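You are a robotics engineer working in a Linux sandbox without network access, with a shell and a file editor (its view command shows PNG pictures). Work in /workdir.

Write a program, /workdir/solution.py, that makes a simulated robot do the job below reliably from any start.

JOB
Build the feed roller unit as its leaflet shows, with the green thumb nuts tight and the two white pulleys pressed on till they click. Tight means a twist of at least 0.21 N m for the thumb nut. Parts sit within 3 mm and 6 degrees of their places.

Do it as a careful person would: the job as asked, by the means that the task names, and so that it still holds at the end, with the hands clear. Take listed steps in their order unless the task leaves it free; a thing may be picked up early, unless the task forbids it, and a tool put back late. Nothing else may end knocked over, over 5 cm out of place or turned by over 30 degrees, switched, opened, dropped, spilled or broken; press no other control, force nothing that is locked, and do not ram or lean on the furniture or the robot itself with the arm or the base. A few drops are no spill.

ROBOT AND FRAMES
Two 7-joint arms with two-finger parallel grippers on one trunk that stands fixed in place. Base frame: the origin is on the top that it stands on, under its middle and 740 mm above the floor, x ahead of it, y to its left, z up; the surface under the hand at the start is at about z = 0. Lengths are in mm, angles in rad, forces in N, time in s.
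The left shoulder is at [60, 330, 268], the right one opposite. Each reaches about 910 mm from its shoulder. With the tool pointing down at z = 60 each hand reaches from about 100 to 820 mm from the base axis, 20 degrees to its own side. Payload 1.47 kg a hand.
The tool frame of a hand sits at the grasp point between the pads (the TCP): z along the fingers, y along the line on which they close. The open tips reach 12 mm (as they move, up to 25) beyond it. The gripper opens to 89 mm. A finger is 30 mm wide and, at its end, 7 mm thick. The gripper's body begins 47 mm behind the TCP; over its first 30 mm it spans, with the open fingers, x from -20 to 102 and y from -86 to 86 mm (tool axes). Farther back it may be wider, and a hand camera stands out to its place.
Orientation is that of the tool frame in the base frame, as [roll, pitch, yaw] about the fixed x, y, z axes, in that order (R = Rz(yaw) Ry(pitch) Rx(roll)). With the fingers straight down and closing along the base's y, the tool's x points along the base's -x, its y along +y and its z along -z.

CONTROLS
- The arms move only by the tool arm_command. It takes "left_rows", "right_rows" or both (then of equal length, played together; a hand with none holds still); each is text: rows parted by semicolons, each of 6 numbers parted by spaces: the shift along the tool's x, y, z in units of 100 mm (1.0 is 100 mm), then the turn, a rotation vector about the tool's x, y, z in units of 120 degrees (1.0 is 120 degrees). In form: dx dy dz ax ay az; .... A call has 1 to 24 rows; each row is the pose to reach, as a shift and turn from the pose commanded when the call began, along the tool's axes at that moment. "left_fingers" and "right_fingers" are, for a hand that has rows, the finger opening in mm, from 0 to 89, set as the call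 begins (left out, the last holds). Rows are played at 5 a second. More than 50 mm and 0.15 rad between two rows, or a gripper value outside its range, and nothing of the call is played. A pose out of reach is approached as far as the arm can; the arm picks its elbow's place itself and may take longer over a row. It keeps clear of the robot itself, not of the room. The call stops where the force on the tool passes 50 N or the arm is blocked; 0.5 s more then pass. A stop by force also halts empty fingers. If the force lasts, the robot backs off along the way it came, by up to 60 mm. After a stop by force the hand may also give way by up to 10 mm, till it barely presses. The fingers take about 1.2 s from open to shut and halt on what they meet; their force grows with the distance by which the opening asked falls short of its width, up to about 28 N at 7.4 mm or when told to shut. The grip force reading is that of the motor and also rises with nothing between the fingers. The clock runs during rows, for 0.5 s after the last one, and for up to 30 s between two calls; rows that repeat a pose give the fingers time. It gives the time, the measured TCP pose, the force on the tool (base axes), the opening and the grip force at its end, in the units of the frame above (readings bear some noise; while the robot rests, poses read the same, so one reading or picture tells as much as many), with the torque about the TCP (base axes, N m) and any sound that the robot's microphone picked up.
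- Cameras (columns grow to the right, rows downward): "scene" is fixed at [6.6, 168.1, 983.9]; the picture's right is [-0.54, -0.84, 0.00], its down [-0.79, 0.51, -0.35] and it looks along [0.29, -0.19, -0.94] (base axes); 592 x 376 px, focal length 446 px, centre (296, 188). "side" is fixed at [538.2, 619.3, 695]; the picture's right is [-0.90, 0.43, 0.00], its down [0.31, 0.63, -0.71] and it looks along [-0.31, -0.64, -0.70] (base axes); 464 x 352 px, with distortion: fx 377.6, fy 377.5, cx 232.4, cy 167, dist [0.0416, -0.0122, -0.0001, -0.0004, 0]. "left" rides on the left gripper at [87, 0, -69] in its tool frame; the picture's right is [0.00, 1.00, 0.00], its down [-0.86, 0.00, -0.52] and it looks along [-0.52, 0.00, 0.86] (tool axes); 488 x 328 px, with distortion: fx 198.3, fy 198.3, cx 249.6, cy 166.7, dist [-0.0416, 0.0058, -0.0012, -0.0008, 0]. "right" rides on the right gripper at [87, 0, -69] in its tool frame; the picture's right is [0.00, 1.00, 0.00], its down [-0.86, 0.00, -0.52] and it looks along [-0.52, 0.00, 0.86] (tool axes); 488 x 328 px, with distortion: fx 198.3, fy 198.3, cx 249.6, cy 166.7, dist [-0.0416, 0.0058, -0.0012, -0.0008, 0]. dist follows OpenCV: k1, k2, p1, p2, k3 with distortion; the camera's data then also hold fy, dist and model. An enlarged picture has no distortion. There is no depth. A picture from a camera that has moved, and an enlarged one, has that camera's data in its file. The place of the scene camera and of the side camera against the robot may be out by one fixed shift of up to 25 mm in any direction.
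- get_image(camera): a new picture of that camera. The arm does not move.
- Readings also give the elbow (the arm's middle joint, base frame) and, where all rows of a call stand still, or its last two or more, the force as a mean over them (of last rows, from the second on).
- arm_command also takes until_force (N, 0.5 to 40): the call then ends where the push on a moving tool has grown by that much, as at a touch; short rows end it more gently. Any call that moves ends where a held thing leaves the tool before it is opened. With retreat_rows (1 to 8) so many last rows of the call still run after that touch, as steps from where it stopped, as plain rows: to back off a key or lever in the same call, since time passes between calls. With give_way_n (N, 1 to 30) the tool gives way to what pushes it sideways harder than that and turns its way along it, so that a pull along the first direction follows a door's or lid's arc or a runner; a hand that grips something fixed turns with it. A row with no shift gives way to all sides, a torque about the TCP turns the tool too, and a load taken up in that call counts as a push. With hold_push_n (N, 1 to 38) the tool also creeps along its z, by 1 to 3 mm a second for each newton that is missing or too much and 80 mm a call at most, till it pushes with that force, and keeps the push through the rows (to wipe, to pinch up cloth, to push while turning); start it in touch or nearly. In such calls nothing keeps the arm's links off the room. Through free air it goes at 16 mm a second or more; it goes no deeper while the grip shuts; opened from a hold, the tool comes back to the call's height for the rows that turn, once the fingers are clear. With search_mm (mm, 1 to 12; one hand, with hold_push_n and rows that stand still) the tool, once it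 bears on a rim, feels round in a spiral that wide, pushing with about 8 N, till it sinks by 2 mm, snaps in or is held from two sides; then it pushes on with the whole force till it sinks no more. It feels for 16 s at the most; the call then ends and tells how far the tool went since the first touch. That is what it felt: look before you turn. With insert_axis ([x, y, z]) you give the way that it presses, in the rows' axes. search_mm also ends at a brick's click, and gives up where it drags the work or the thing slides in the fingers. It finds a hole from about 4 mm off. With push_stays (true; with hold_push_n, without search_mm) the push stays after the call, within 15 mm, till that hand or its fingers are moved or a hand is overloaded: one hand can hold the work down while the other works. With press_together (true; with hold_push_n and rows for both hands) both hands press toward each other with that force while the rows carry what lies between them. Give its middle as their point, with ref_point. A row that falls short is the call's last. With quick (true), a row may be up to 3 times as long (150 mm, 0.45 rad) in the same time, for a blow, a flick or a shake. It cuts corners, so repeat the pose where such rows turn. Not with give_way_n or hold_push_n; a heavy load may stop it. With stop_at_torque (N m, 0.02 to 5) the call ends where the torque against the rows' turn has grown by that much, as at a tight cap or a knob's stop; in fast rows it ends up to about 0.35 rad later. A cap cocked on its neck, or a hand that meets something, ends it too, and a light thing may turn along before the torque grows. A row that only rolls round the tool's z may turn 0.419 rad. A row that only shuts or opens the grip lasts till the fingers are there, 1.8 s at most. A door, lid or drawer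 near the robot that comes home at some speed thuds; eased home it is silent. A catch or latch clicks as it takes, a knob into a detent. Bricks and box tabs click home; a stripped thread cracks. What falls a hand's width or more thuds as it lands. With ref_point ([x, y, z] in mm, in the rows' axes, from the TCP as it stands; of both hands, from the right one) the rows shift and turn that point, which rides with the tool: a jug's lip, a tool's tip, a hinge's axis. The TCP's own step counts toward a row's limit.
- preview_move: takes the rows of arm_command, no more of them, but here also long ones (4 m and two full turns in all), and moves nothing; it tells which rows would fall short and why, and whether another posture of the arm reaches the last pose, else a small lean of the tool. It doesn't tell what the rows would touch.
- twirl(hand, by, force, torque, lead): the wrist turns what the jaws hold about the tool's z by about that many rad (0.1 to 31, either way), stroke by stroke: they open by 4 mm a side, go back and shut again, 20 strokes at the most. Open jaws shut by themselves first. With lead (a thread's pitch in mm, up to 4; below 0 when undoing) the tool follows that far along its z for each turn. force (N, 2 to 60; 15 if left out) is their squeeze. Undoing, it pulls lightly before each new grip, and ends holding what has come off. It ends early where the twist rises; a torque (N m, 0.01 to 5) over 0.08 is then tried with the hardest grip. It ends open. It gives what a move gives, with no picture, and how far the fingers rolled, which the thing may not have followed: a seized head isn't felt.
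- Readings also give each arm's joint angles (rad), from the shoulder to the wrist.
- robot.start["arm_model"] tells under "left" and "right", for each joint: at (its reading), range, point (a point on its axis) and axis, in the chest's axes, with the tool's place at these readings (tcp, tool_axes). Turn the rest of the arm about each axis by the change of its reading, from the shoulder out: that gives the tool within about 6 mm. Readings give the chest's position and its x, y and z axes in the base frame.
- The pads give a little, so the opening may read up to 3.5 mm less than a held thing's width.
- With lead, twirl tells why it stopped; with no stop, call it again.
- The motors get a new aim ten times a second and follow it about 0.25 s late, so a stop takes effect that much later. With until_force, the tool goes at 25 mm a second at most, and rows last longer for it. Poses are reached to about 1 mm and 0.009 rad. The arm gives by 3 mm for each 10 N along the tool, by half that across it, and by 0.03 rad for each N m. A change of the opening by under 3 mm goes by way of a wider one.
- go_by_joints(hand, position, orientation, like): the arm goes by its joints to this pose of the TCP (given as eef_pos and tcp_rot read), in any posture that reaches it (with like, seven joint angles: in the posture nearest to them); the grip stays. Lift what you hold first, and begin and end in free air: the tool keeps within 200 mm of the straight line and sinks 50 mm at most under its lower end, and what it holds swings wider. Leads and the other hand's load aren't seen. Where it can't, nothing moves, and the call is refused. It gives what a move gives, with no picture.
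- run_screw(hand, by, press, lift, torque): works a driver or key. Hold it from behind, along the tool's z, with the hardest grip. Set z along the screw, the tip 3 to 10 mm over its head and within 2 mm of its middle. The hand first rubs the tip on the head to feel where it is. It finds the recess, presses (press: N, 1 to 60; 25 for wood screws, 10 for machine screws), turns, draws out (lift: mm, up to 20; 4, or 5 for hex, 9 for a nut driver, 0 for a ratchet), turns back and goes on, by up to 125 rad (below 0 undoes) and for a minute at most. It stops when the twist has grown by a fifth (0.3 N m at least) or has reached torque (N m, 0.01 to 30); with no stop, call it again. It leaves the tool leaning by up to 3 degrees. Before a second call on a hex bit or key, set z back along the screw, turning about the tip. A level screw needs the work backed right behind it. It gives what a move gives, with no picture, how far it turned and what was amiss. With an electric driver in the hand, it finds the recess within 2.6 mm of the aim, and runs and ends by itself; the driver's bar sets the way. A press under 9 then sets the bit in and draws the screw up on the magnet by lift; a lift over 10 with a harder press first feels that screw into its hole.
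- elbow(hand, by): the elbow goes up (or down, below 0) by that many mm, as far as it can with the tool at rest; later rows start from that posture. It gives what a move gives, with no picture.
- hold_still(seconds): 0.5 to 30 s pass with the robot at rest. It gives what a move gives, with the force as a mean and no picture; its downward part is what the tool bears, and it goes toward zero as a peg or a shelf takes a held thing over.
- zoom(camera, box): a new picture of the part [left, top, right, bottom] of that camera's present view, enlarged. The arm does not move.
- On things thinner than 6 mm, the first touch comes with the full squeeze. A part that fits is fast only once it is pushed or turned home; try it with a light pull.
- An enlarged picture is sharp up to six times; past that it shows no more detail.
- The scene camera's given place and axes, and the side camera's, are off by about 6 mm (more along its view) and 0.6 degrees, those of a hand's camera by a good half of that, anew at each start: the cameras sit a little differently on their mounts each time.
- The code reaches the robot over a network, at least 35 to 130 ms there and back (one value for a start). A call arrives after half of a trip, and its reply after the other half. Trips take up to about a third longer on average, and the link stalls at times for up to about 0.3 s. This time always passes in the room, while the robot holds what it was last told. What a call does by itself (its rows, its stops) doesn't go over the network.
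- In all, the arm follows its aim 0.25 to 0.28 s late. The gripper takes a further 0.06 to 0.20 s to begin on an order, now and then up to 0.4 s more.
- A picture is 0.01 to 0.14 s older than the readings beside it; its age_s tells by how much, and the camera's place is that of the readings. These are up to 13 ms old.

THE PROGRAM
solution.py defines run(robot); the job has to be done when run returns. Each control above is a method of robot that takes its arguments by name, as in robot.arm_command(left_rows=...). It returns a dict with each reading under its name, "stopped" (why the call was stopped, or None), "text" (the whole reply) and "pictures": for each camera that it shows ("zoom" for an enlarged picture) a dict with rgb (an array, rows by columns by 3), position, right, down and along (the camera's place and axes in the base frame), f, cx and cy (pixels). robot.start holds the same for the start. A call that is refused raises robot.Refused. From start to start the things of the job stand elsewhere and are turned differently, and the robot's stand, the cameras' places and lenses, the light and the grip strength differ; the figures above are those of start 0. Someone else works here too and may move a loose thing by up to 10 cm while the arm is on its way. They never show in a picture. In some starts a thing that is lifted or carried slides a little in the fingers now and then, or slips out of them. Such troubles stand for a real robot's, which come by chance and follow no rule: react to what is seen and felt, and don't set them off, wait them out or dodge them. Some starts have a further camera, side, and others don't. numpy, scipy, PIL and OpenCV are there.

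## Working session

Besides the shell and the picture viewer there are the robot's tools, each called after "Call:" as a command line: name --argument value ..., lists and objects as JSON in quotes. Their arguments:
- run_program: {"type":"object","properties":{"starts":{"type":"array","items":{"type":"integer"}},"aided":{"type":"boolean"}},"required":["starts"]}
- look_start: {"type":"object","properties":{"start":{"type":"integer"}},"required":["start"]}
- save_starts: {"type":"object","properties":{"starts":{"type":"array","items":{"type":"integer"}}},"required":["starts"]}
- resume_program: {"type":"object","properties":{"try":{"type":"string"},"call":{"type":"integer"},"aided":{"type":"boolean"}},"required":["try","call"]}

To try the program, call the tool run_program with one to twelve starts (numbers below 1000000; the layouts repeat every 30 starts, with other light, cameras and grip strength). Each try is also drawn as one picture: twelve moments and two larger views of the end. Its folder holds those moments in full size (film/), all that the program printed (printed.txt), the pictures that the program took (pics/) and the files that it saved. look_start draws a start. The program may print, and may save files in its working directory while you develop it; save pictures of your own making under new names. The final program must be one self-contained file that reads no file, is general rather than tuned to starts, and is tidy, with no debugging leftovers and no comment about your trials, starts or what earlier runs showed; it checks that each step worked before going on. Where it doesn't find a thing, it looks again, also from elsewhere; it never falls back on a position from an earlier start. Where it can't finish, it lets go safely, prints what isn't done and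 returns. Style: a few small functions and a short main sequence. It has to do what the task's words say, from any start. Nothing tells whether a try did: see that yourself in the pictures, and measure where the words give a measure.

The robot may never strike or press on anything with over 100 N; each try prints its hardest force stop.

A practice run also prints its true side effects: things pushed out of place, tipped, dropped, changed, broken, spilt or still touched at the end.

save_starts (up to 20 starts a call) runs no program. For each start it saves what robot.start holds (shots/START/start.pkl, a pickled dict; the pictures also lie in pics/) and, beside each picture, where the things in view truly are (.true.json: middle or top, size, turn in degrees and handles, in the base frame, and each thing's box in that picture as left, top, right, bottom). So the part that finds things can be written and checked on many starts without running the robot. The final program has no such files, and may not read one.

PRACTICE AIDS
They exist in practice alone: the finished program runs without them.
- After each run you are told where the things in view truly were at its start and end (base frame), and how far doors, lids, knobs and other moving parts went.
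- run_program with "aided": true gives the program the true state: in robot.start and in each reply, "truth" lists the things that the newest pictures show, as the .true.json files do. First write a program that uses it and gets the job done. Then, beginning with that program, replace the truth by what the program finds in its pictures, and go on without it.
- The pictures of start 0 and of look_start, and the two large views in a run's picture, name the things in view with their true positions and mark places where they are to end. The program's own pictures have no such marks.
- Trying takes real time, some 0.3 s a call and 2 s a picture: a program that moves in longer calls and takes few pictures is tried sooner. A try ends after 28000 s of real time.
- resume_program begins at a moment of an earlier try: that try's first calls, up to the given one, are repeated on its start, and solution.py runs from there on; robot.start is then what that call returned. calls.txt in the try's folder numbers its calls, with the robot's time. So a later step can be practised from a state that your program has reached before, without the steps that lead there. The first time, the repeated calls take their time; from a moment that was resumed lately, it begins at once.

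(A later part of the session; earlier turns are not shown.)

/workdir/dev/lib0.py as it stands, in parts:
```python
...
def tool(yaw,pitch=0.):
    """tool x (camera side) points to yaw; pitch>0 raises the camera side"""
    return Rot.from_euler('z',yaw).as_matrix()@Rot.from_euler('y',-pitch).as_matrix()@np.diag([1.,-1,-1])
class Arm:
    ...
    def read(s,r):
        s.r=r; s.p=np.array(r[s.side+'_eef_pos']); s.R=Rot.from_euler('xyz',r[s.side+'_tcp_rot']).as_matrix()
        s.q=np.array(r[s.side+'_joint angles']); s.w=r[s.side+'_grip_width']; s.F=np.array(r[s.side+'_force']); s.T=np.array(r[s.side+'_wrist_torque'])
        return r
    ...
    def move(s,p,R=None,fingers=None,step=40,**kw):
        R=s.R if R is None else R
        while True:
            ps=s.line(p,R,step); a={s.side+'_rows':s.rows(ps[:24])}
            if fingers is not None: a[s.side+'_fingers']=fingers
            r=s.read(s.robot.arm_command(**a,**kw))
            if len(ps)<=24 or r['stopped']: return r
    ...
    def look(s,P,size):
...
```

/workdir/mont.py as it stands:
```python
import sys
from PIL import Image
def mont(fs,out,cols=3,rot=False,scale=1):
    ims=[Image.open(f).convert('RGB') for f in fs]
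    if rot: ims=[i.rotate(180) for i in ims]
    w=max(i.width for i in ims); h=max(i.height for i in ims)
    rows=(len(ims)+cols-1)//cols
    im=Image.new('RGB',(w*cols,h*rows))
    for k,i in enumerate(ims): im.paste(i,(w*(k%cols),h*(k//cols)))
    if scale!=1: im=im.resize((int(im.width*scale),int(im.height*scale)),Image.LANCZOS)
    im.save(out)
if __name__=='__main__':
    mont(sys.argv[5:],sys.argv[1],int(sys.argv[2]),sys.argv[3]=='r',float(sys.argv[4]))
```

Call:
run_program --starts '[0]'

```text
start 0: the program ran to its end; ended at 244 s after 246 calls; force stops 0; side effects: none; picture: runs/006_start0/film.png
truly, at the start (base frame, mm): bronze bush middle [297.0, 302.0, 17.0], turned -136.0 degrees; roller shaft middle [362.0, 215.0, 75.0], turned 97.0 degrees; feed roller middle [90.0, -76.0, 11.0], turned 118.0 degrees; feed roller middle [425.0, 296.0, 11.0], turned -56.0 degrees; short sleeve middle [169.0, 11.0, 15.0], turned -66.0 degrees; long pillar middle [349.0, 326.0, 52.0], turned 97.0 degrees; bronze bush middle [499.0, 297.0, 9.0], turned 177.0 degrees; bronze bush middle [446.0, -189.0, 9.0], turned -150.0 degrees; roller shaft middle [382.0, -132.0, 75.0], turned 90.0 degrees; feed roller middle [119.0, -155.0, 11.0], turned 10.0 degrees; feed roller middle [368.0, -182.0, 19.0], turned -15.0 degrees; short sleeve middle [337.0, -1.0, 15.0], turned -16.0 degrees; long pillar middle [382.0, -244.0, 52.0], turned 90.0 degrees; bronze bush middle [61.0, -157.0, 9.0], turned -7.0 degrees; top plate middle [417.0, 1.0, 5.0], turned -75.0 degrees; thumb nut middle [142.0, 60.0, 8.0], turned -105.0 degrees
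truly, at the end (base frame, mm): bronze bush middle [297.0, 302.0, 17.0], turned -136.0 degrees; roller shaft middle [362.0, 215.0, 75.0], turned 97.0 degrees; feed roller middle [90.0, -76.0, 11.0], turned 118.0 degrees; feed roller middle [425.0, 296.0, 11.0], turned -56.0 degrees; short sleeve middle [169.0, 11.0, 15.0], turned -66.0 degrees; long pillar middle [349.0, 326.0, 52.0], turned 97.0 degrees; bronze bush middle [499.0, 297.0, 9.0], turned 177.0 degrees; bronze bush middle [446.0, -189.0, 9.0], turned -150.0 degrees; roller shaft middle [382.0, -132.0, 75.0], turned 90.0 degrees; feed roller middle [119.0, -155.0, 11.0], turned 10.0 degrees; feed roller middle [368.0, -182.0, 19.0], turned -15.0 degrees; short sleeve middle [337.0, -1.0, 15.0], turned -16.0 degrees; long pillar middle [382.0, -244.0, 52.0], turned 90.0 degrees; bronze bush middle [61.0, -157.0, 9.0], turned -7.0 degrees; top plate middle [417.0, 1.0, 5.0], turned -75.0 degrees; thumb nut middle [142.0, 60.0, 8.0], turned -105.0 degrees
1.7  0.1 -0.6] [-0.29 -0.23  0.  ] [-0.3  0.9  0. ]
[0.3 0.  0. ] 0 err [ 1.3  0.2 -0.6] [-0.29 -0.23  0.  ] [0.6 0.2 0.2]
[0.3 0.  0. ] 0 err [ 1.   0.2 -0.6] [-0.29 -0.23  0.  ] [0.2 0.1 0.1]
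[0.3 0.  0. ] 0 err [ 0.1  0.7 -0.5] [-0.29 -0.23  0.  ] [-0.2  0.2  1.4]
[-0.3  0.   0. ] 0 err [ 0.7  1.8 -0.6] [-0.29 -0.23  0.  ] [-0.2 -0.2  0.3]
[-0.3  0.   0. ] 0 err [ 1.   1.6 -0.6] [-0.23 -0.23 -0.  ] [-0.4 -1.1  0.3]
[-0.3  0.   0. ] 0 err [0.8 0.7 0.6] [-0.23 -0.23 -0.  ] [-0.1 -0.5  0.1]
[-0.3  0.   0. ] 0 err [1.2 0.8 0.5] [-0.23 -0.23 -0.  ] [ 0.4  0.2 -0.3]
[-0.3  0.   0. ] 0 err [1.5 0.8 0.5] [-0.23 -0.23 -0.  ] [-0.4  0.  -0.3]
[-0.3  0.   0. ] 0 err [ 1.1 -0.1  0.1] [-0.23 -0.23 -0.  ] [-0.4  0.1 -0.1]
[-0.3  0.   0. ] 0 err [0.5 0.5 0.3] [-0.23 -0.23 -0.  ] [-0.3 -0.2 -0.8]
[-0.3  0.   0. ] 0 err [0.8 0.5 0.3] [-0.23 -0.23 -0.  ] [ 0.2 -0.5  0.1]
[0.  0.3 0. ] 0 err [ 0.9  0.3 -0.7] [-0.23 -0.23 -0.  ] [-0.5  0.   0.7]
[0.  0.3 0. ] 0 err [ 0.2  0.1 -0.2] [-0.23 -0.23 -0.  ] [ 0.3 -0.9  0. ]
[0.  0.3 0. ] 0 err [ 0.4 -0.3 -0.5] [-0.23 -0.23 -0.  ] [ 0.6 -0.4  0.5]
[0.  0.3 0. ] 0 err [1.3 0.5 0.8] [-0.23 -0.23 -0.  ] [0.  0.5 0.1]
[0.  0.3 0. ] 0 err [1.2 0.1 0.7] [-0.29 -0.23  0.  ] [-0.4 -0.3  0.5]
[0.  0.3 0. ] 0 err [0.1 0.5 0.3] [-0.29 -0.23  0.  ] [ 0.4 -0.7 -0.2]
[ 0.  -0.3  0. ] 0 err [ 0.   0.5 -0.9] [-0.29 -0.23  0.  ] [-0.9 -0.1  0.1]
[ 0.  -0.3  0. ] 0 err [ 0.8  0.4 -0.6] [-0.29 -0.23  0.  ] [ 0.  -1.1 -0.1]
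[ 0.  -0.3  0. ] 0 err [ 0.8  0.7 -0.6] [-0.29 -0.23  0.  ] [-0.2  0.1  0. ]
[ 0.  -0.3  0. ] 0 err [ 0.2  0.2 -0.8] [-0.29 -0.23  0.  ] [-0.2 -0.3  0.4]
[ 0.  -0.3  0. ] 0 err [ 1.9  0.8 -0.7] [-0.29 -0.23  0.  ] [-0.1 -0.4 -0.6]
[ 0.  -0.3  0. ] 0 err [1.1 0.1 0.4] [-0.23 -0.17  0.  ] [-0.1 -0.1  0.7]
[ 0.  -0.3  0. ] 0 err [-0.5  0.1  0.1] [-0.23 -0.17  0.  ] [-0.4 -0.5 -0.1]
[ 0.  -0.3  0. ] 0 err [-0.3  0.4  0.2] [-0.23 -0.17  0.  ] [ 0.  -0.1  0.6]
[ 0.  0. -3.] 0 err [-0.3  0.3  0.1] [-0.23 -0.17  0.  ] [0.2 0.6 1. ]
[ 0.  0. -3.] 0 err [ 0.   0.2 -0.6] [-0.23 -0.17  0.  ] [ 0.3 -0.6 -0.3]
[ 0.  0. -3.] 0 err [ 0.   0.1 -0.1] [-0.23 -0.17  0.  ] [-0.7  1.1  0.1]
[ 0.  0. -3.] 0 err [ 0.6  0.9 -0.9] [-0.29 -0.23  0.  ] [ 0.4 -0.8  0.4]
[ 0.  0. -3.] 0 err [1.2 0.6 0. ] [-0.29 -0.23  0.  ] [-1.  -0.5  0.2]
[ 0.  0. -3.] 0 err [ 1.   0.8 -1.1] [-0.29 -0.23  0.  ] [-0.2  0.1 -0.8]
[ 0.  0. -3.] 0 err [ 0.8  0.8 -0.4] [-0.29 -0.23  0.  ] [ 0.  -0.5  0.5]
[ 0.  0. -3.] 0 err [ 0.5 -0.1 -0.8] [-0.29 -0.11  0.  ] [-0.8 -0.4  0.2]
```

```bash
cd /workdir; cat runs/006_start0/printed.txt | head -70;  python3 mont.py v/a.png 6 n 0.65 runs/006_start0/pics/*zoom.png
```

```text
[0. 0. 0.] 0 err [0. 0. 0.] [0. 0. 0.] [-1.   0.   0.2]
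[40.  0.  0.] 0 err [ 2.1  2.7 -1.4] [-0.29 -0.11  0.  ] [-0.5  0.2 -0.4]
[0. 0. 0.] 0 err [ 1.8  2.7 -1.4] [-0.29 -0.23  0.  ] [-0.2  0.7  0.2]
[0. 0. 0.] 0 err [ 1.8  2.7 -1.4] [-0.29 -0.23  0.  ] [-0.7  0.2  0.3]
[-40.   0.   0.] 0 err [ 1.3  2.5 -1.4] [-0.29 -0.4  -0.  ] [ 0.2  0.  -0.2]
[0. 0. 0.] 0 err [ 1.3  2.6 -1.5] [-0.29 -0.23  0.  ] [ 0.3 -1.  -0.7]
[ 0. 40.  0.] 0 err [-0.6  1.9 -4.3] [-0.34 -0.23  0.  ] [-0.1  1.3  0.7]
[0. 0. 0.] 0 err [-0.4  1.9 -4.1] [-0.29 -0.23  0.  ] [0.6 0.1 0.8]
[  0. -40.   0.] 0 err [-1.3  1.8 -1.4] [-0.17 -0.23  0.  ] [ 0.4  0.1 -0.3]
[0. 0. 0.] 0 err [-0.9  1.9 -1.8] [-0.29 -0.23  0.  ] [ 0.  -0.5 -0.6]
[  0.   0. -40.] 0 err [ 0.5 -1.1 -3.1] [-0.17 -0.11  0.  ] [-0.6 -0.8 -0.3]
[0. 0. 0.] 0 err [ 0.7 -1.3 -3.3] [-0.29 -0.23  0.  ] [-0.8 -0.8 -0.3]
[ 0.  0. 40.] 0 err [-0.6 -0.4 -2.1] [-0.46 -0.29 -0.  ] [ 0.6 -0.4  1.4]
[0. 0. 0.] 0 err [-0.7 -0.5 -2.4] [-0.23 -0.23 -0.  ] [-1.1 -0.4  0. ]

[40.  0.  0.] 3 err [ 0.3  0.3 -1.2] [-0.23 -0.23 -0.  ] [ 0.3  0.1 -0.4]
[-40.   0.   0.] 3 err [ 0.5 -3.3 -0.9] [-0.23 -0.23 -0.  ] [-0.5 -0.1 -1.4]
[ 0. 40.  0.] 3 err [ 0.2 -1.7  0.8] [-0.29 -0.23  0.  ] [0.1 0.2 0.2]
[  0. -40.   0.] 3 err [ 1.2 -0.9  0.5] [-0.29 -0.23  0.  ] [-0.5 -0.9  0.1]
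[  0.   0. -40.] 3 err [ 1.2  0.2 -0.3] [-0.29 -0.23  0.  ] [0.5 0.4 0. ]
[ 0.  0. 40.] 3 err [ 1.8  0.7 -0.2] [-0.29 -0.23  0.  ] [ 0.6 -0.1 -0.8]

[0.3 0.  0. ] 0 err [ 1.4  0.7 -0.3] [-0.29 -0.23  0.  ] [0.4 0.1 0. ]
[0.3 0.  0. ] 0 err [ 1.2  0.7 -0.3] [-0.29 -0.23  0.  ] [0.5 0.  0.3]
[0.3 0.  0. ] 0 err [ 1.7  0.1 -0.6] [-0.29 -0.23  0.  ] [-0.3  0.9  0. ]
[0.3 0.  0. ] 0 err [ 1.3  0.2 -0.6] [-0.29 -0.23  0.  ] [0.6 0.2 0.2]
[0.3 0.  0. ] 0 err [ 1.   0.2 -0.6] [-0.29 -0.23  0.  ] [0.2 0.1 0.1]
[0.3 0.  0. ] 0 err [ 0.1  0.7 -0.5] [-0.29 -0.23  0.  ] [-0.2  0.2  1.4]
[-0.3  0.   0. ] 0 err [ 0.7  1.8 -0.6] [-0.29 -0.23  0.  ] [-0.2 -0.2  0.3]
[-0.3  0.   0. ] 0 err [ 1.   1.6 -0.6] [-0.23 -0.23 -0.  ] [-0.4 -1.1  0.3]
[-0.3  0.   0. ] 0 err [0.8 0.7 0.6] [-0.23 -0.23 -0.  ] [-0.1 -0.5  0.1]
[-0.3  0.   0. ] 0 err [1.2 0.8 0.5] [-0.23 -0.23 -0.  ] [ 0.4  0.2 -0.3]
[-0.3  0.   0. ] 0 err [1.5 0.8 0.5] [-0.23 -0.23 -0.  ] [-0.4  0.  -0.3]
[-0.3  0.   0. ] 0 err [ 1.1 -0.1  0.1] [-0.23 -0.23 -0.  ] [-0.4  0.1 -0.1]
[-0.3  0.   0. ] 0 err [0.5 0.5 0.3] [-0.23 -0.23 -0.  ] [-0.3 -0.2 -0.8]
[-0.3  0.   0. ] 0 err [0.8 0.5 0.3] [-0.23 -0.23 -0.  ] [ 0.2 -0.5  0.1]
[0.  0.3 0. ] 0 err [ 0.9  0.3 -0.7] [-0.23 -0.23 -0.  ] [-0.5  0.   0.7]
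[0.  0.3 0. ] 0 err [ 0.2  0.1 -0.2] [-0.23 -0.23 -0.  ] [ 0.3 -0.9  0. ]
[0.  0.3 0. ] 0 err [ 0.4 -0.3 -0.5] [-0.23 -0.23 -0.  ] [ 0.6 -0.4  0.5]
[0.  0.3 0. ] 0 err [1.3 0.5 0.8] [-0.23 -0.23 -0.  ] [0.  0.5 0.1]
[0.  0.3 0. ] 0 err [1.2 0.1 0.7] [-0.29 -0.23  0.  ] [-0.4 -0.3  0.5]
[0.  0.3 0. ] 0 err [0.1 0.5 0.3] [-0.29 -0.23  0.  ] [ 0.4 -0.7 -0.2]
[ 0.  -0.3  0. ] 0 err [ 0.   0.5 -0.9] [-0.29 -0.23  0.  ] [-0.9 -0.1  0.1]
[ 0.  -0.3  0. ] 0 err [ 0.8  0.4 -0.6] [-0.29 -0.23  0.  ] [ 0.  -1.1 -0.1]
[ 0.  -0.3  0. ] 0 err [ 0.8  0.7 -0.6] [-0.29 -0.23  0.  ] [-0.2  0.1  0. ]
[ 0.  -0.3  0. ] 0 err [ 0.2  0.2 -0.8] [-0.29 -0.23  0.  ] [-0.2 -0.3  0.4]
[ 0.  -0.3  0. ] 0 err [ 1.9  0.8 -0.7] [-0.29 -0.23  0.  ] [-0.1 -0.4 -0.6]
[ 0.  -0.3  0. ] 0 err [1.1 0.1 0.4] [-0.23 -0.17  0.  ] [-0.1 -0.1  0.7]
[ 0.  -0.3  0. ] 0 err [-0.5  0.1  0.1] [-0.23 -0.17  0.  ] [-0.4 -0.5 -0.1]
[ 0.  -0.3  0. ] 0 err [-0.3  0.4  0.2] [-0.23 -0.17  0.  ] [ 0.  -0.1  0.6]
[ 0.  0. -3.] 0 err [-0.3  0.3  0.1] [-0.23 -0.17  0.  ] [0.2 0.6 1. ]
[ 0.  0. -3.] 0 err [ 0.   0.2 -0.6] [-0.23 -0.17  0.  ] [ 0.3 -0.6 -0.3]
[ 0.  0. -3.] 0 err [ 0.   0.1 -0.1] [-0.23 -0.17  0.  ] [-0.7  1.1  0.1]
[ 0.  0. -3.] 0 err [ 0.6  0.9 -0.9] [-0.29 -0.23  0.  ] [ 0.4 -0.8  0.4]
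[ 0.  0. -3.] 0 err [1.2 0.6 0. ] [-0.29 -0.23  0.  ] [-1.  -0.5  0.2]
[ 0.  0. -3.] 0 err [ 1.   0.8 -1.1] [-0.29 -0.23  0.  ] [-0.2  0.1 -0.8]
[ 0.  0. -3.] 0 err [ 0.8  0.8 -0.4] [-0.29 -0.23  0.  ] [ 0.  -0.5  0.5]
[ 0.  0. -3.] 0 err [ 0.5 -0.1 -0.8] [-0.29 -0.11  0.  ] [-0.8 -0.4  0.2]
```

View /workdir/v/a.png

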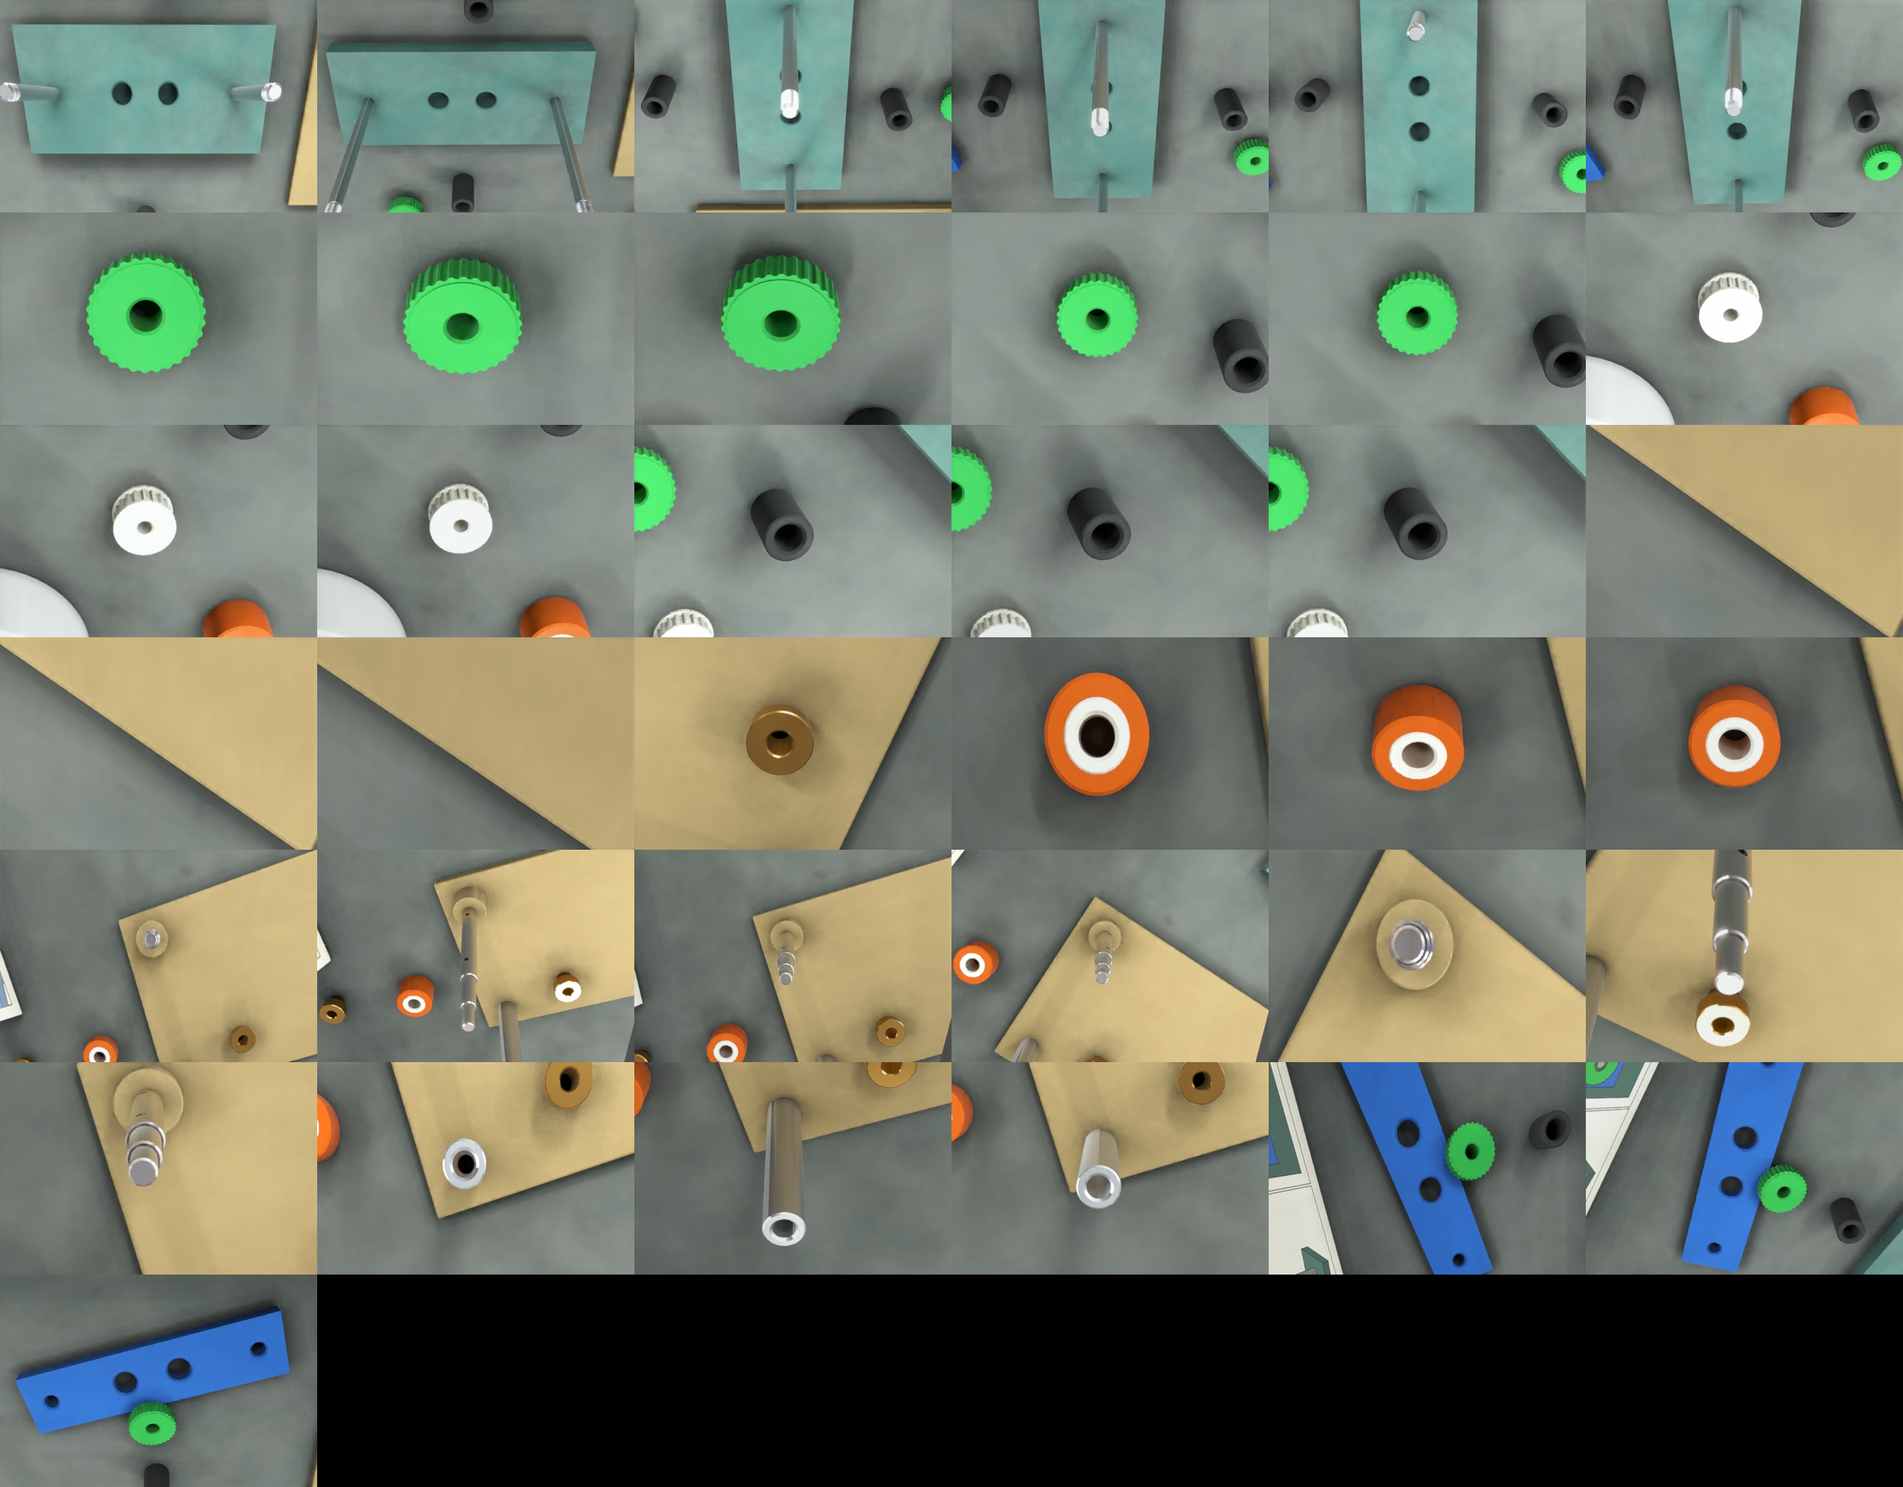

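```bash
cd /workdir
cat > dev/fit0.py <<'EOF'
import numpy as np, cv2, pickle
from scipy.spatial.transform import Rotation as Rot
from scipy.optimize import least_squares
class View:
    def __init__(s,pic,cal=np.zeros(6)):
        s.pic=pic; s.rgb=pic['rgb']; s.img=cv2.GaussianBlur(np.sqrt(s.rgb.astype(np.float32)),(0,0),0.8)
        s.f=pic['f']; s.c=np.array([pic['cx'],pic['cy']])-.5; s.set(cal)
    def set(s,cal):
        p=s.pic; M=np.array([p['right'],p['down'],p['along']]); s.C=p['position']+M.T@cal[:3]; s.M=Rot.from_rotvec(cal[3:]).as_matrix()@M
    def project(s,P):
        d=(P-s.C)@s.M.T; return s.c+s.f*d[...,:2]/d[...,2:]
    def plane(s,uv,z):
        uv=np.array(uv,float); d=np.concatenate([(uv-s.c)/s.f,np.ones(uv.shape[:-1]+(1,))],-1)@s.M
        return s.C+d*(z-s.C[2])/d[...,2:]
    def edges(s,P,T,reach):
        uv=s.project(P); t=s.project(P+.1*T)-uv; t/=np.linalg.norm(t,axis=1,keepdims=True)+1e-9; n=t[:,::-1]*[1,-1]
        k=np.arange(-reach-1,reach+2.)
        prof=0
        for o in(-1.5,0,1.5):
            g=(uv[:,None]+o*t[:,None]+k[None,:,None]*n[:,None]).astype(np.float32)
            prof=prof+cv2.remap(s.img,g[...,0],g[...,1],cv2.INTER_LINEAR,borderMode=cv2.BORDER_REPLICATE)/3
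        e=np.linalg.norm(prof[:,2:]-prof[:,:-2],axis=2)/2; k=k[1:-1]
        i=np.clip((e*np.exp(-.5*(k/reach)**2)).argmax(1),1,len(k)-2); a=np.arange(len(P))
        l,m,r=e[a,i-1],e[a,i],e[a,i+1]
        off=k[i]+np.clip(.5*(r-l)/np.maximum(2*m-l-r,1e-6),-1,1)
        ok=(uv>3).all(1)&(uv<np.array(s.rgb.shape[1::-1])-4).all(1)
        return uv+off[:,None]*n,n,np.minimum(m/.4,1)*ok
def circle(c,r,n=32):
    a=np.arange(n)*2*np.pi/n; u=np.c_[np.cos(a),np.sin(a),0*a]
    return c+r*u,np.c_[-u[:,1],u[:,0],0*a]
def seg(a,b,n=20):
    a,b=np.array(a,float),np.array(b,float); t=np.linspace(.05,.95,n)[:,None]
    return a+(b-a)*t,np.tile((b-a)/np.linalg.norm(b-a),(n,1))
def cat(l): return np.concatenate([x[0] for x in l]),np.concatenate([x[1] for x in l])
def draw(v,P,col=(255,0,255),scale=2,im=None):
    im=cv2.resize(v.rgb,None,fx=scale,fy=scale,interpolation=cv2.INTER_CUBIC) if im is None else im
    for u in (v.project(P)+.5)*scale-.5: cv2.circle(im,(int(u[0]*16),int(u[1]*16)),16,col,-1,cv2.LINE_AA,4)
    return im
EOF
cat > dev/t_cal.py <<'EOF'
from fit0 import *
pics=pickle.load(open('../runs/005_start0/calib.pkl','rb'))+pickle.load(open('../runs/006_start0/parts.pkl','rb'))['base']
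V=[View(p) for p in pics]
def model(x):
    cx,cy,z,yaw,L,W,s,r=x[:8]; R=Rot.from_euler('z',yaw).as_matrix()
    k=[(-L,-W,0),(L,-W,0),(L,W,0),(-L,W,0)]
    P,T=cat([seg(k[i],k[i-1]) for i in range(4)]+[circle([a*s,0,0],r) for a in(-1,1)])
    return P@R.T+[cx,cy,z],T@R.T
m=cv2.inRange(cv2.cvtColor(V[8].rgb,cv2.COLOR_RGB2HSV),(70,50,50),(95,255,255))
c=max(cv2.findContours(m,0,1)[0],key=len)[:,0]; rect=cv2.minAreaRect(V[8].plane(c,15)[:,:2].astype(np.float32)); print(rect)
x=np.r_[rect[0],15,np.radians(rect[2]+(0 if rect[1][0]>rect[1][1] else 90)),90,40,16,7,np.zeros(6)]
for reach in (14,12,8,6,4,3,2,2):
    obs=[]
    for v in V:
        v.set(x[8:]); obs.append(v.edges(*model(x),reach))
    def res(x,sep=False):
        P=model(x)[0]; out=[]
        for v,(q,n,w) in zip(V,obs):
            v.set(x[8:]); out.append(((v.project(P)-q)*n).sum(1)*w)
        return out if sep else np.concatenate(out)
    s=least_squares(res,x,loss='cauchy',f_scale=reach/5,x_scale='jac'); x=s.x
    print(reach,x[:11].round(2),np.degrees(x[11:]).round(3),np.median(abs(res(x))))
print([round(float(np.median(abs(r))),2) for r in res(x,True)])
for v,(q,n,w) in zip(V,obs):
    P=model(x)[0]
    s=least_squares(lambda d:((v.project(P+[d[0],d[1],0])-q)*n).sum(1)*w,[0,0.],loss='cauchy',f_scale=.4); print(s.x.round(2),end=' ')
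np.save('cal0.npy',x[8:])
from PIL import Image
Image.fromarray(np.hstack([draw(V[i],model(x)[0]) for i in (2,9)])).save('../v/a.png')
EOF
cd dev; python3 t_cal.py
```

```text
((263.57855224609375, 15.632194519042969), (80.30316925048828, 180.69097900390625), 0.054094720631837845)
14 [ 2.620e+02  1.131e+01  1.457e+01  1.570e+00  9.005e+01  4.004e+01
  1.673e+01  6.390e+00  2.440e+00  1.720e+00 -2.100e-01] [ 0.084 -0.239 -0.12 ] 0.4175422523117524
12 [261.9   11.09  14.49   1.57  90.09  40.07  16.91   7.08   2.     1.74
  -0.32] [ 0.107 -0.342 -0.138] 0.176783036965746
8 [261.9   11.09  14.43   1.57  90.1   40.08  16.92   7.1    1.96   1.77
  -0.29] [ 0.101 -0.346 -0.149] 0.14570122236062544
6 [261.9   11.09  14.45   1.57  90.1   40.08  16.92   7.11   1.94   1.79
  -0.3 ] [ 0.1   -0.346 -0.155] 0.14356862053857267
4 [261.9   11.1   14.44   1.57  90.11  40.09  16.93   7.11   1.93   1.79
  -0.33] [ 0.101 -0.347 -0.159] 0.13977044044040188
3 [261.9   11.1   14.43   1.57  90.13  40.1   16.93   7.11   1.92   1.81
  -0.38] [ 0.102 -0.348 -0.161] 0.13570371967961367
2 [261.9   11.1   14.42   1.57  90.15  40.11  16.94   7.12   1.92   1.81
  -0.43] [ 0.107 -0.347 -0.161] 0.12651749323487288
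2 [261.9   11.1   14.42   1.57  90.15  40.11  16.94   7.12   1.92   1.81
  -0.44] [ 0.107 -0.347 -0.161] 0.12720334250499205
[0.13, 0.11, 0.18, 0.13, 0.07, 0.19, 0.05, 0.07, 0.19, 0.23, 0.29, 0.09, 0.06, 0.18]
[0.02 0.15] [-0.06 -0.02] [-0.07 -0.01] [-0.1  -0.06] [ 0.04 -0.  ] [ 0.03 -0.03] [ 0.04 -0.02] [-0.01 -0.03] [-0.08  0.09] [0.06 0.01] [ 0.16 -0.44] [ 0.03 -0.03] [ 0.05 -0.01] [-0.09 -0.12] 
```

View /workdir/v/a.png

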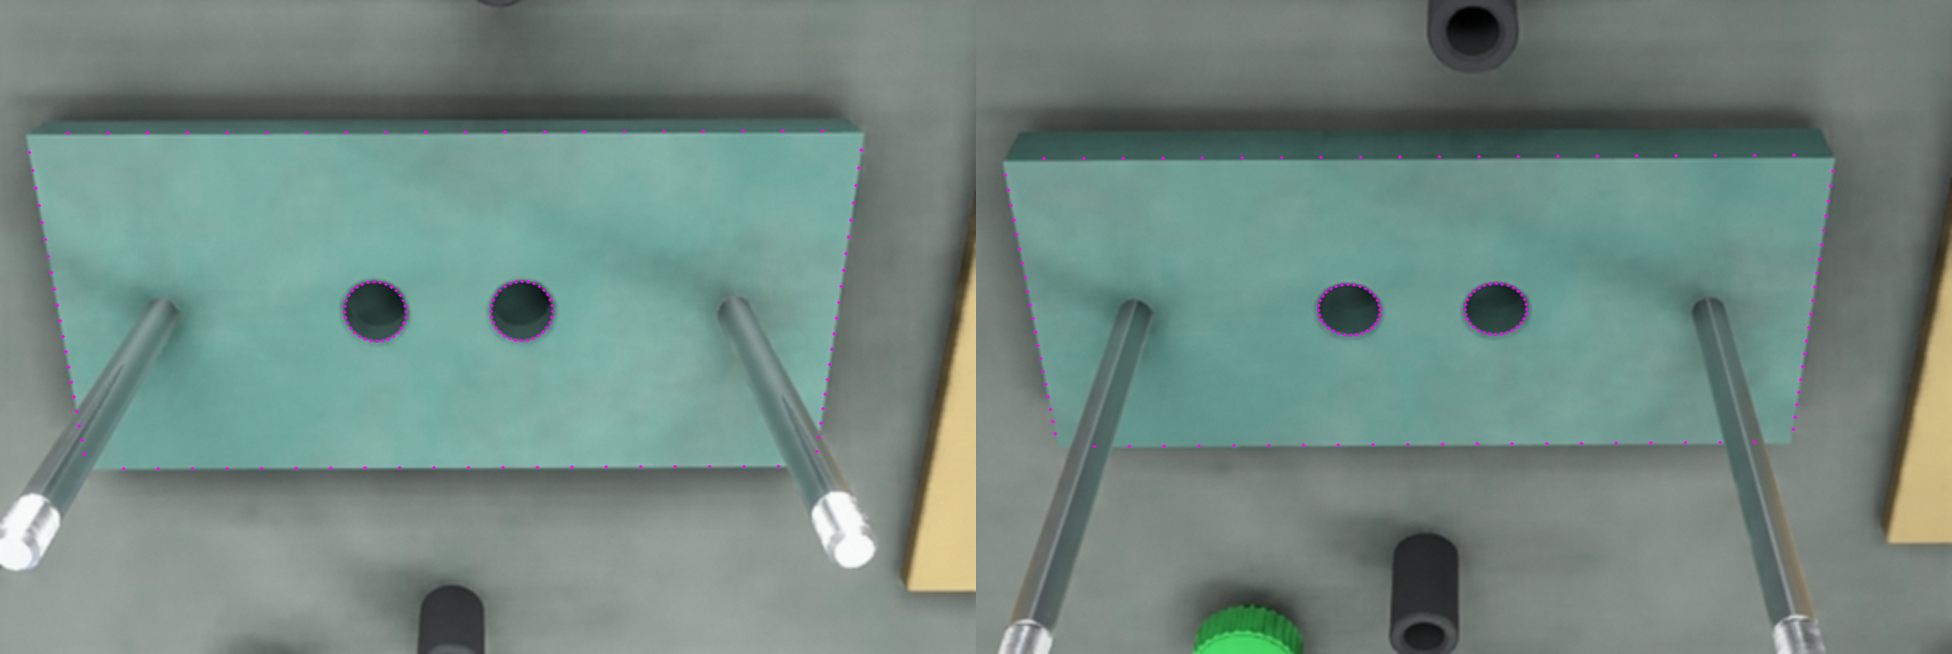

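```bash
cd /workdir/dev; cat >> fit0.py <<'EOF'
def frame(a):
    a=a/np.linalg.norm(a); u=np.cross(a,[0.3,0.9,0.1]); u/=np.linalg.norm(u); return np.c_[u,np.cross(a,u),a]
def outline(steps,rings,eye,n=36):
    """eye in part frame"""
    L=[circle([0,0,z],r,n) for r,z in rings]
    rho=np.hypot(*eye[:2]); b=np.arctan2(eye[1],eye[0])
    for r,z0,z1 in steps:
        for s in(-1,1):
            a=b+s*np.arccos(min(r/max(rho,1e-6),1)); p=r*np.cos(a),r*np.sin(a)
            L.append(seg((*p,z0),(*p,z1),8))
    return cat(L)
def visible(P,steps,eye):
    D=eye-P; ok=np.ones(len(P),bool)
    for r,z0,z1 in steps:
        t=np.sort((np.array([z0+.15,z1-.15])-P[:,2:])/(D[:,2:]+1e-9),1).clip(0,1)
        tm=np.clip(-(P[:,:2]*D[:,:2]).sum(1)/(D[:,:2]**2).sum(1),t[:,0],t[:,1])
        ok&=(t[:,1]<=t[:,0])|(np.linalg.norm(P[:,:2]+tm[:,None]*D[:,:2],axis=1)>r-.15)
    return ok
EOF
cat > t_dims.py <<'EOF'
from fit0 import *
from PIL import Image
np.set_printoptions(precision=2,suppress=True)
A=pickle.load(open('../runs/006_start0/parts.pkl','rb')); cal=np.load('cal0.npy')
ims=[]
def go(name,idx,p0,d0,shape,pics=None,show=None,reaches=(12,10,8,6,4,3,2,2)):
    V=[View((pics or A[name])[i],cal) for i in idx]
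    x=np.r_[p0,d0].astype(float)
    def model(x,v):
        c=np.r_[x[:2],0]; st,ri=shape(*x[2:]); P,T=outline(st,ri,v.C-c); return P+c,T,visible(P,st,v.C-c)
    for reach in reaches:
        obs=[]
        for v in V:
            P,T,ok=model(x,v); q,n,w=v.edges(P,T,reach); obs.append((q,n,w*ok))
        x0=x.copy()
        f=lambda x:np.concatenate([((v.project(model(x,v)[0])-q)*n).sum(1)*w for v,(q,n,w) in zip(V,obs)]+[(x-x0)*(.5 if reach<9 else np.r_[.1,.1,np.ones(len(x)-2)*5])])
        x=least_squares(f,x,loss='cauchy',f_scale=reach/4).x
    print(name,x)
    for v in [V[i] for i in show]:
        P,T,ok=model(x,v); im=draw(v,P[ok],scale=2); u=(v.project(P[ok]).mean(0)*2).astype(int); u=np.clip(u,[200,200],[776,454]); ims.append(im[u[1]-200:u[1]+200,u[0]-200:u[0]+200])
go('nut',range(5),(142,60),(14.8,16,4,4),lambda r,h,z0,b:([(r,z0,h)],[(r,h),(r,z0),(b,h)]),show=(1,))
v=View(A['pulley'][0],cal); p=v.plane([243,245*327/327/1.0-0],14); 
for k in range(3):
    v=View(A['pulley'][k],cal); m=(v.rgb.min(2)>235).astype(np.uint8); n,l,st,ce=cv2.connectedComponentsWithStats(m); i=1+np.argmin(np.linalg.norm(ce[1:]-[244,160],axis=1)+1000*(st[1:,4]<500)); p=v.plane(ce[i],14); print(p,v.C)
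go('pulley',range(3),p[:2],(12,14,3),lambda r,h,b:([(r,0,h)],[(r,h),(r,0),(b,h)]),show=(1,))
go('sleeve',range(3),(169,11),(9,30,5.3),lambda r,h,b:([(r,0,h)],[(r,h),(r,0),(b,h)]),show=(1,))
go('bush',[3],(297,302),(11,4.2),lambda r,b:([(r,17,26.5),(7,8,17)],[(r,26.5),(r,17),(b,26.5)]),show=(0,))
go('roller',range(3),(425,296),(15,22,5.3,9.5),lambda r,h,b,k:([(r,0,h)],[(r,h),(r,0),(b,h),(k,h)]),show=(0,1))
go('tip',range(3),(362,215),(3,140,4,125,5,104),lambda a,h,b,h1,c,h2:([(a,h1,h),(b,h2,h1),(c,30,h2)],[(a,h),(b,h1),(c,h2)]),show=(0,1,2))
go('pillar',range(3),(349,326),(8,96,4.3),lambda r,h,b:([(r,8,h)],[(r,h),(r,8),(b,h)]),show=(0,1))
for y in (11.1-66,11.1+66):
  go('base',[0,1,3,4,5],(261.9,y),(4,128),lambda r,h:([(r,15,h-1)],[(r-.7,h),(r,14.4)]),show=(3,) if y<0 else (),reaches=(20,16,12,10,8,6,4,3,2))
Image.fromarray(np.vstack([np.hstack(ims[i:i+4]) for i in (0,4,8)])).save('../v/a.png')
EOF
python3 t_dims.py
```

```text
nut [142.62  61.5   14.81  14.79   6.69   4.09]
[106.54  -0.16  14.  ] [210.   131.98 287.3 ]
[106.11  -0.15  14.  ] [209.1  131.18 288.7 ]
[106.07  -0.18  14.  ] [206.06 131.57 289.5 ]
pulley [105.69  -0.68  13.03  12.69   2.97]
sleeve [169.63  11.84   8.96  28.43   5.14]
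bush [297.6  302.69  10.86   4.11]
roller [425.38 297.52  15.04  19.49   5.18   9.46]
tip [362.69 216.52   2.96 138.69   3.21 124.86   4.23 102.75]
pillar [350.04 327.1    8.01  94.09   4.29]
base [261.97 -54.7    3.74 124.93]
base [261.58  77.41   3.71 111.02]
```

View /workdir/v/a.png

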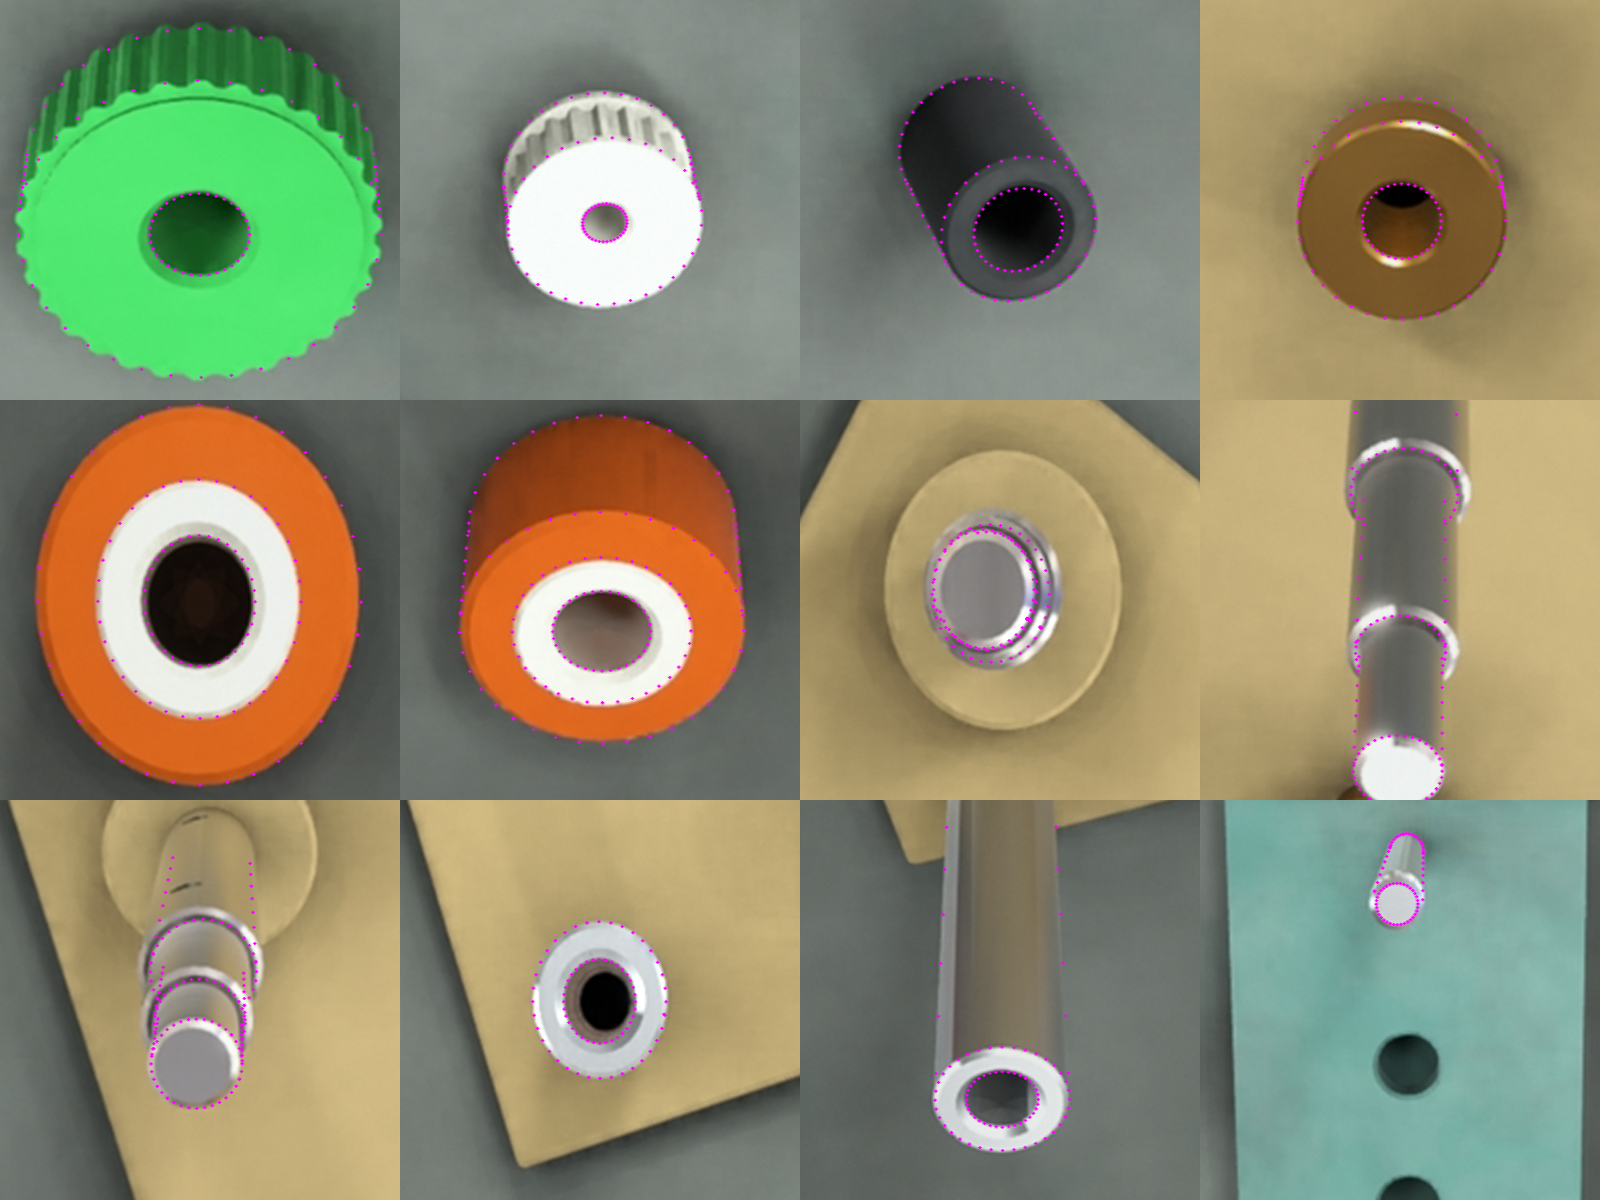

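```bash
cd /workdir
cat dev/lib0.py > solution.py; cat >> solution.py <<'EOF'
def like(side,p,R):
    sg=1 if side=='left' else -1
    S=np.array([60,330*sg,268.]); W=p-247*R[:,2]-S; az=np.arctan2(W[1],W[0])
    r=np.hypot(*W[:2])-76; d=np.hypot(r,W[2])
    bend=np.arccos(np.clip((d*d-297.7**2-351.2**2)/(2*297.7*351.2),-.92,1))
    j2=np.arctan2(r,W[2])-np.arctan2(351.2*np.sin(bend),297.7+351.2*np.cos(bend))-.178; j4=bend+.401
    yaw=np.arctan2(-R[0,1]*-1,-R[1,1]) 
    j7=(yaw-az+np.pi)%(2*np.pi)-np.pi
    return [-sg*az,j2,0,j4,0,np.pi-j2-j4,float(np.clip(sg*j7,-3,3))]
def goto(a,p,R):
    p=np.array(p,float)
    return a.read(a.robot.go_by_joints(hand=a.side,position=list(map(float,p)),orientation=list(map(float,Rot.from_matrix(R).as_euler('xyz'))),like=list(map(float,like(a.side,p,R)))))
def run(robot):
    A={1:Arm(robot,'left'),-1:Arm(robot,'right')}
    def park(sg): goto(A[sg],[130,680*sg,400],tool(sg*1.4))
    for sg in A:
        a=A[sg]; a.move([a.p[0],a.p[1],400]); park(sg)
    pics=[]
    for sg in A:
        a=A[sg]
        for x,y in [(400,850),(130,760),(400,600),(60,520),(400,350),(190,330),(400,110),(110,130)][(0 if sg>0 else 1):]:
            T=np.array([x,y*sg,0.]); S=np.array([60,330*sg,0]); d=T-S; r=np.linalg.norm(d); u=d/r
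            if (x,y)==(110,130): u=np.array([.6,-.8*sg,0])
            C=S+u*np.clip(r,330,560)+[0,0,500]
            yaw=np.arctan2(u[1],u[0]); look=np.arctan2((C-T)@u,500)
            R=tool(yaw,np.radians(18)-look)
            try: goto(a,C-R@[87,0,-69],R)
            except robot.Refused as e: print(x,y*sg,e); continue
            print(x,y*sg,a.q,np.round(like(a.side,a.p,a.R),2))
            pics.append(a.look(T,360))
        park(sg)
    pickle.dump(pics,open('survey.pkl','wb'))
EOF
```

```text
(no output)
```

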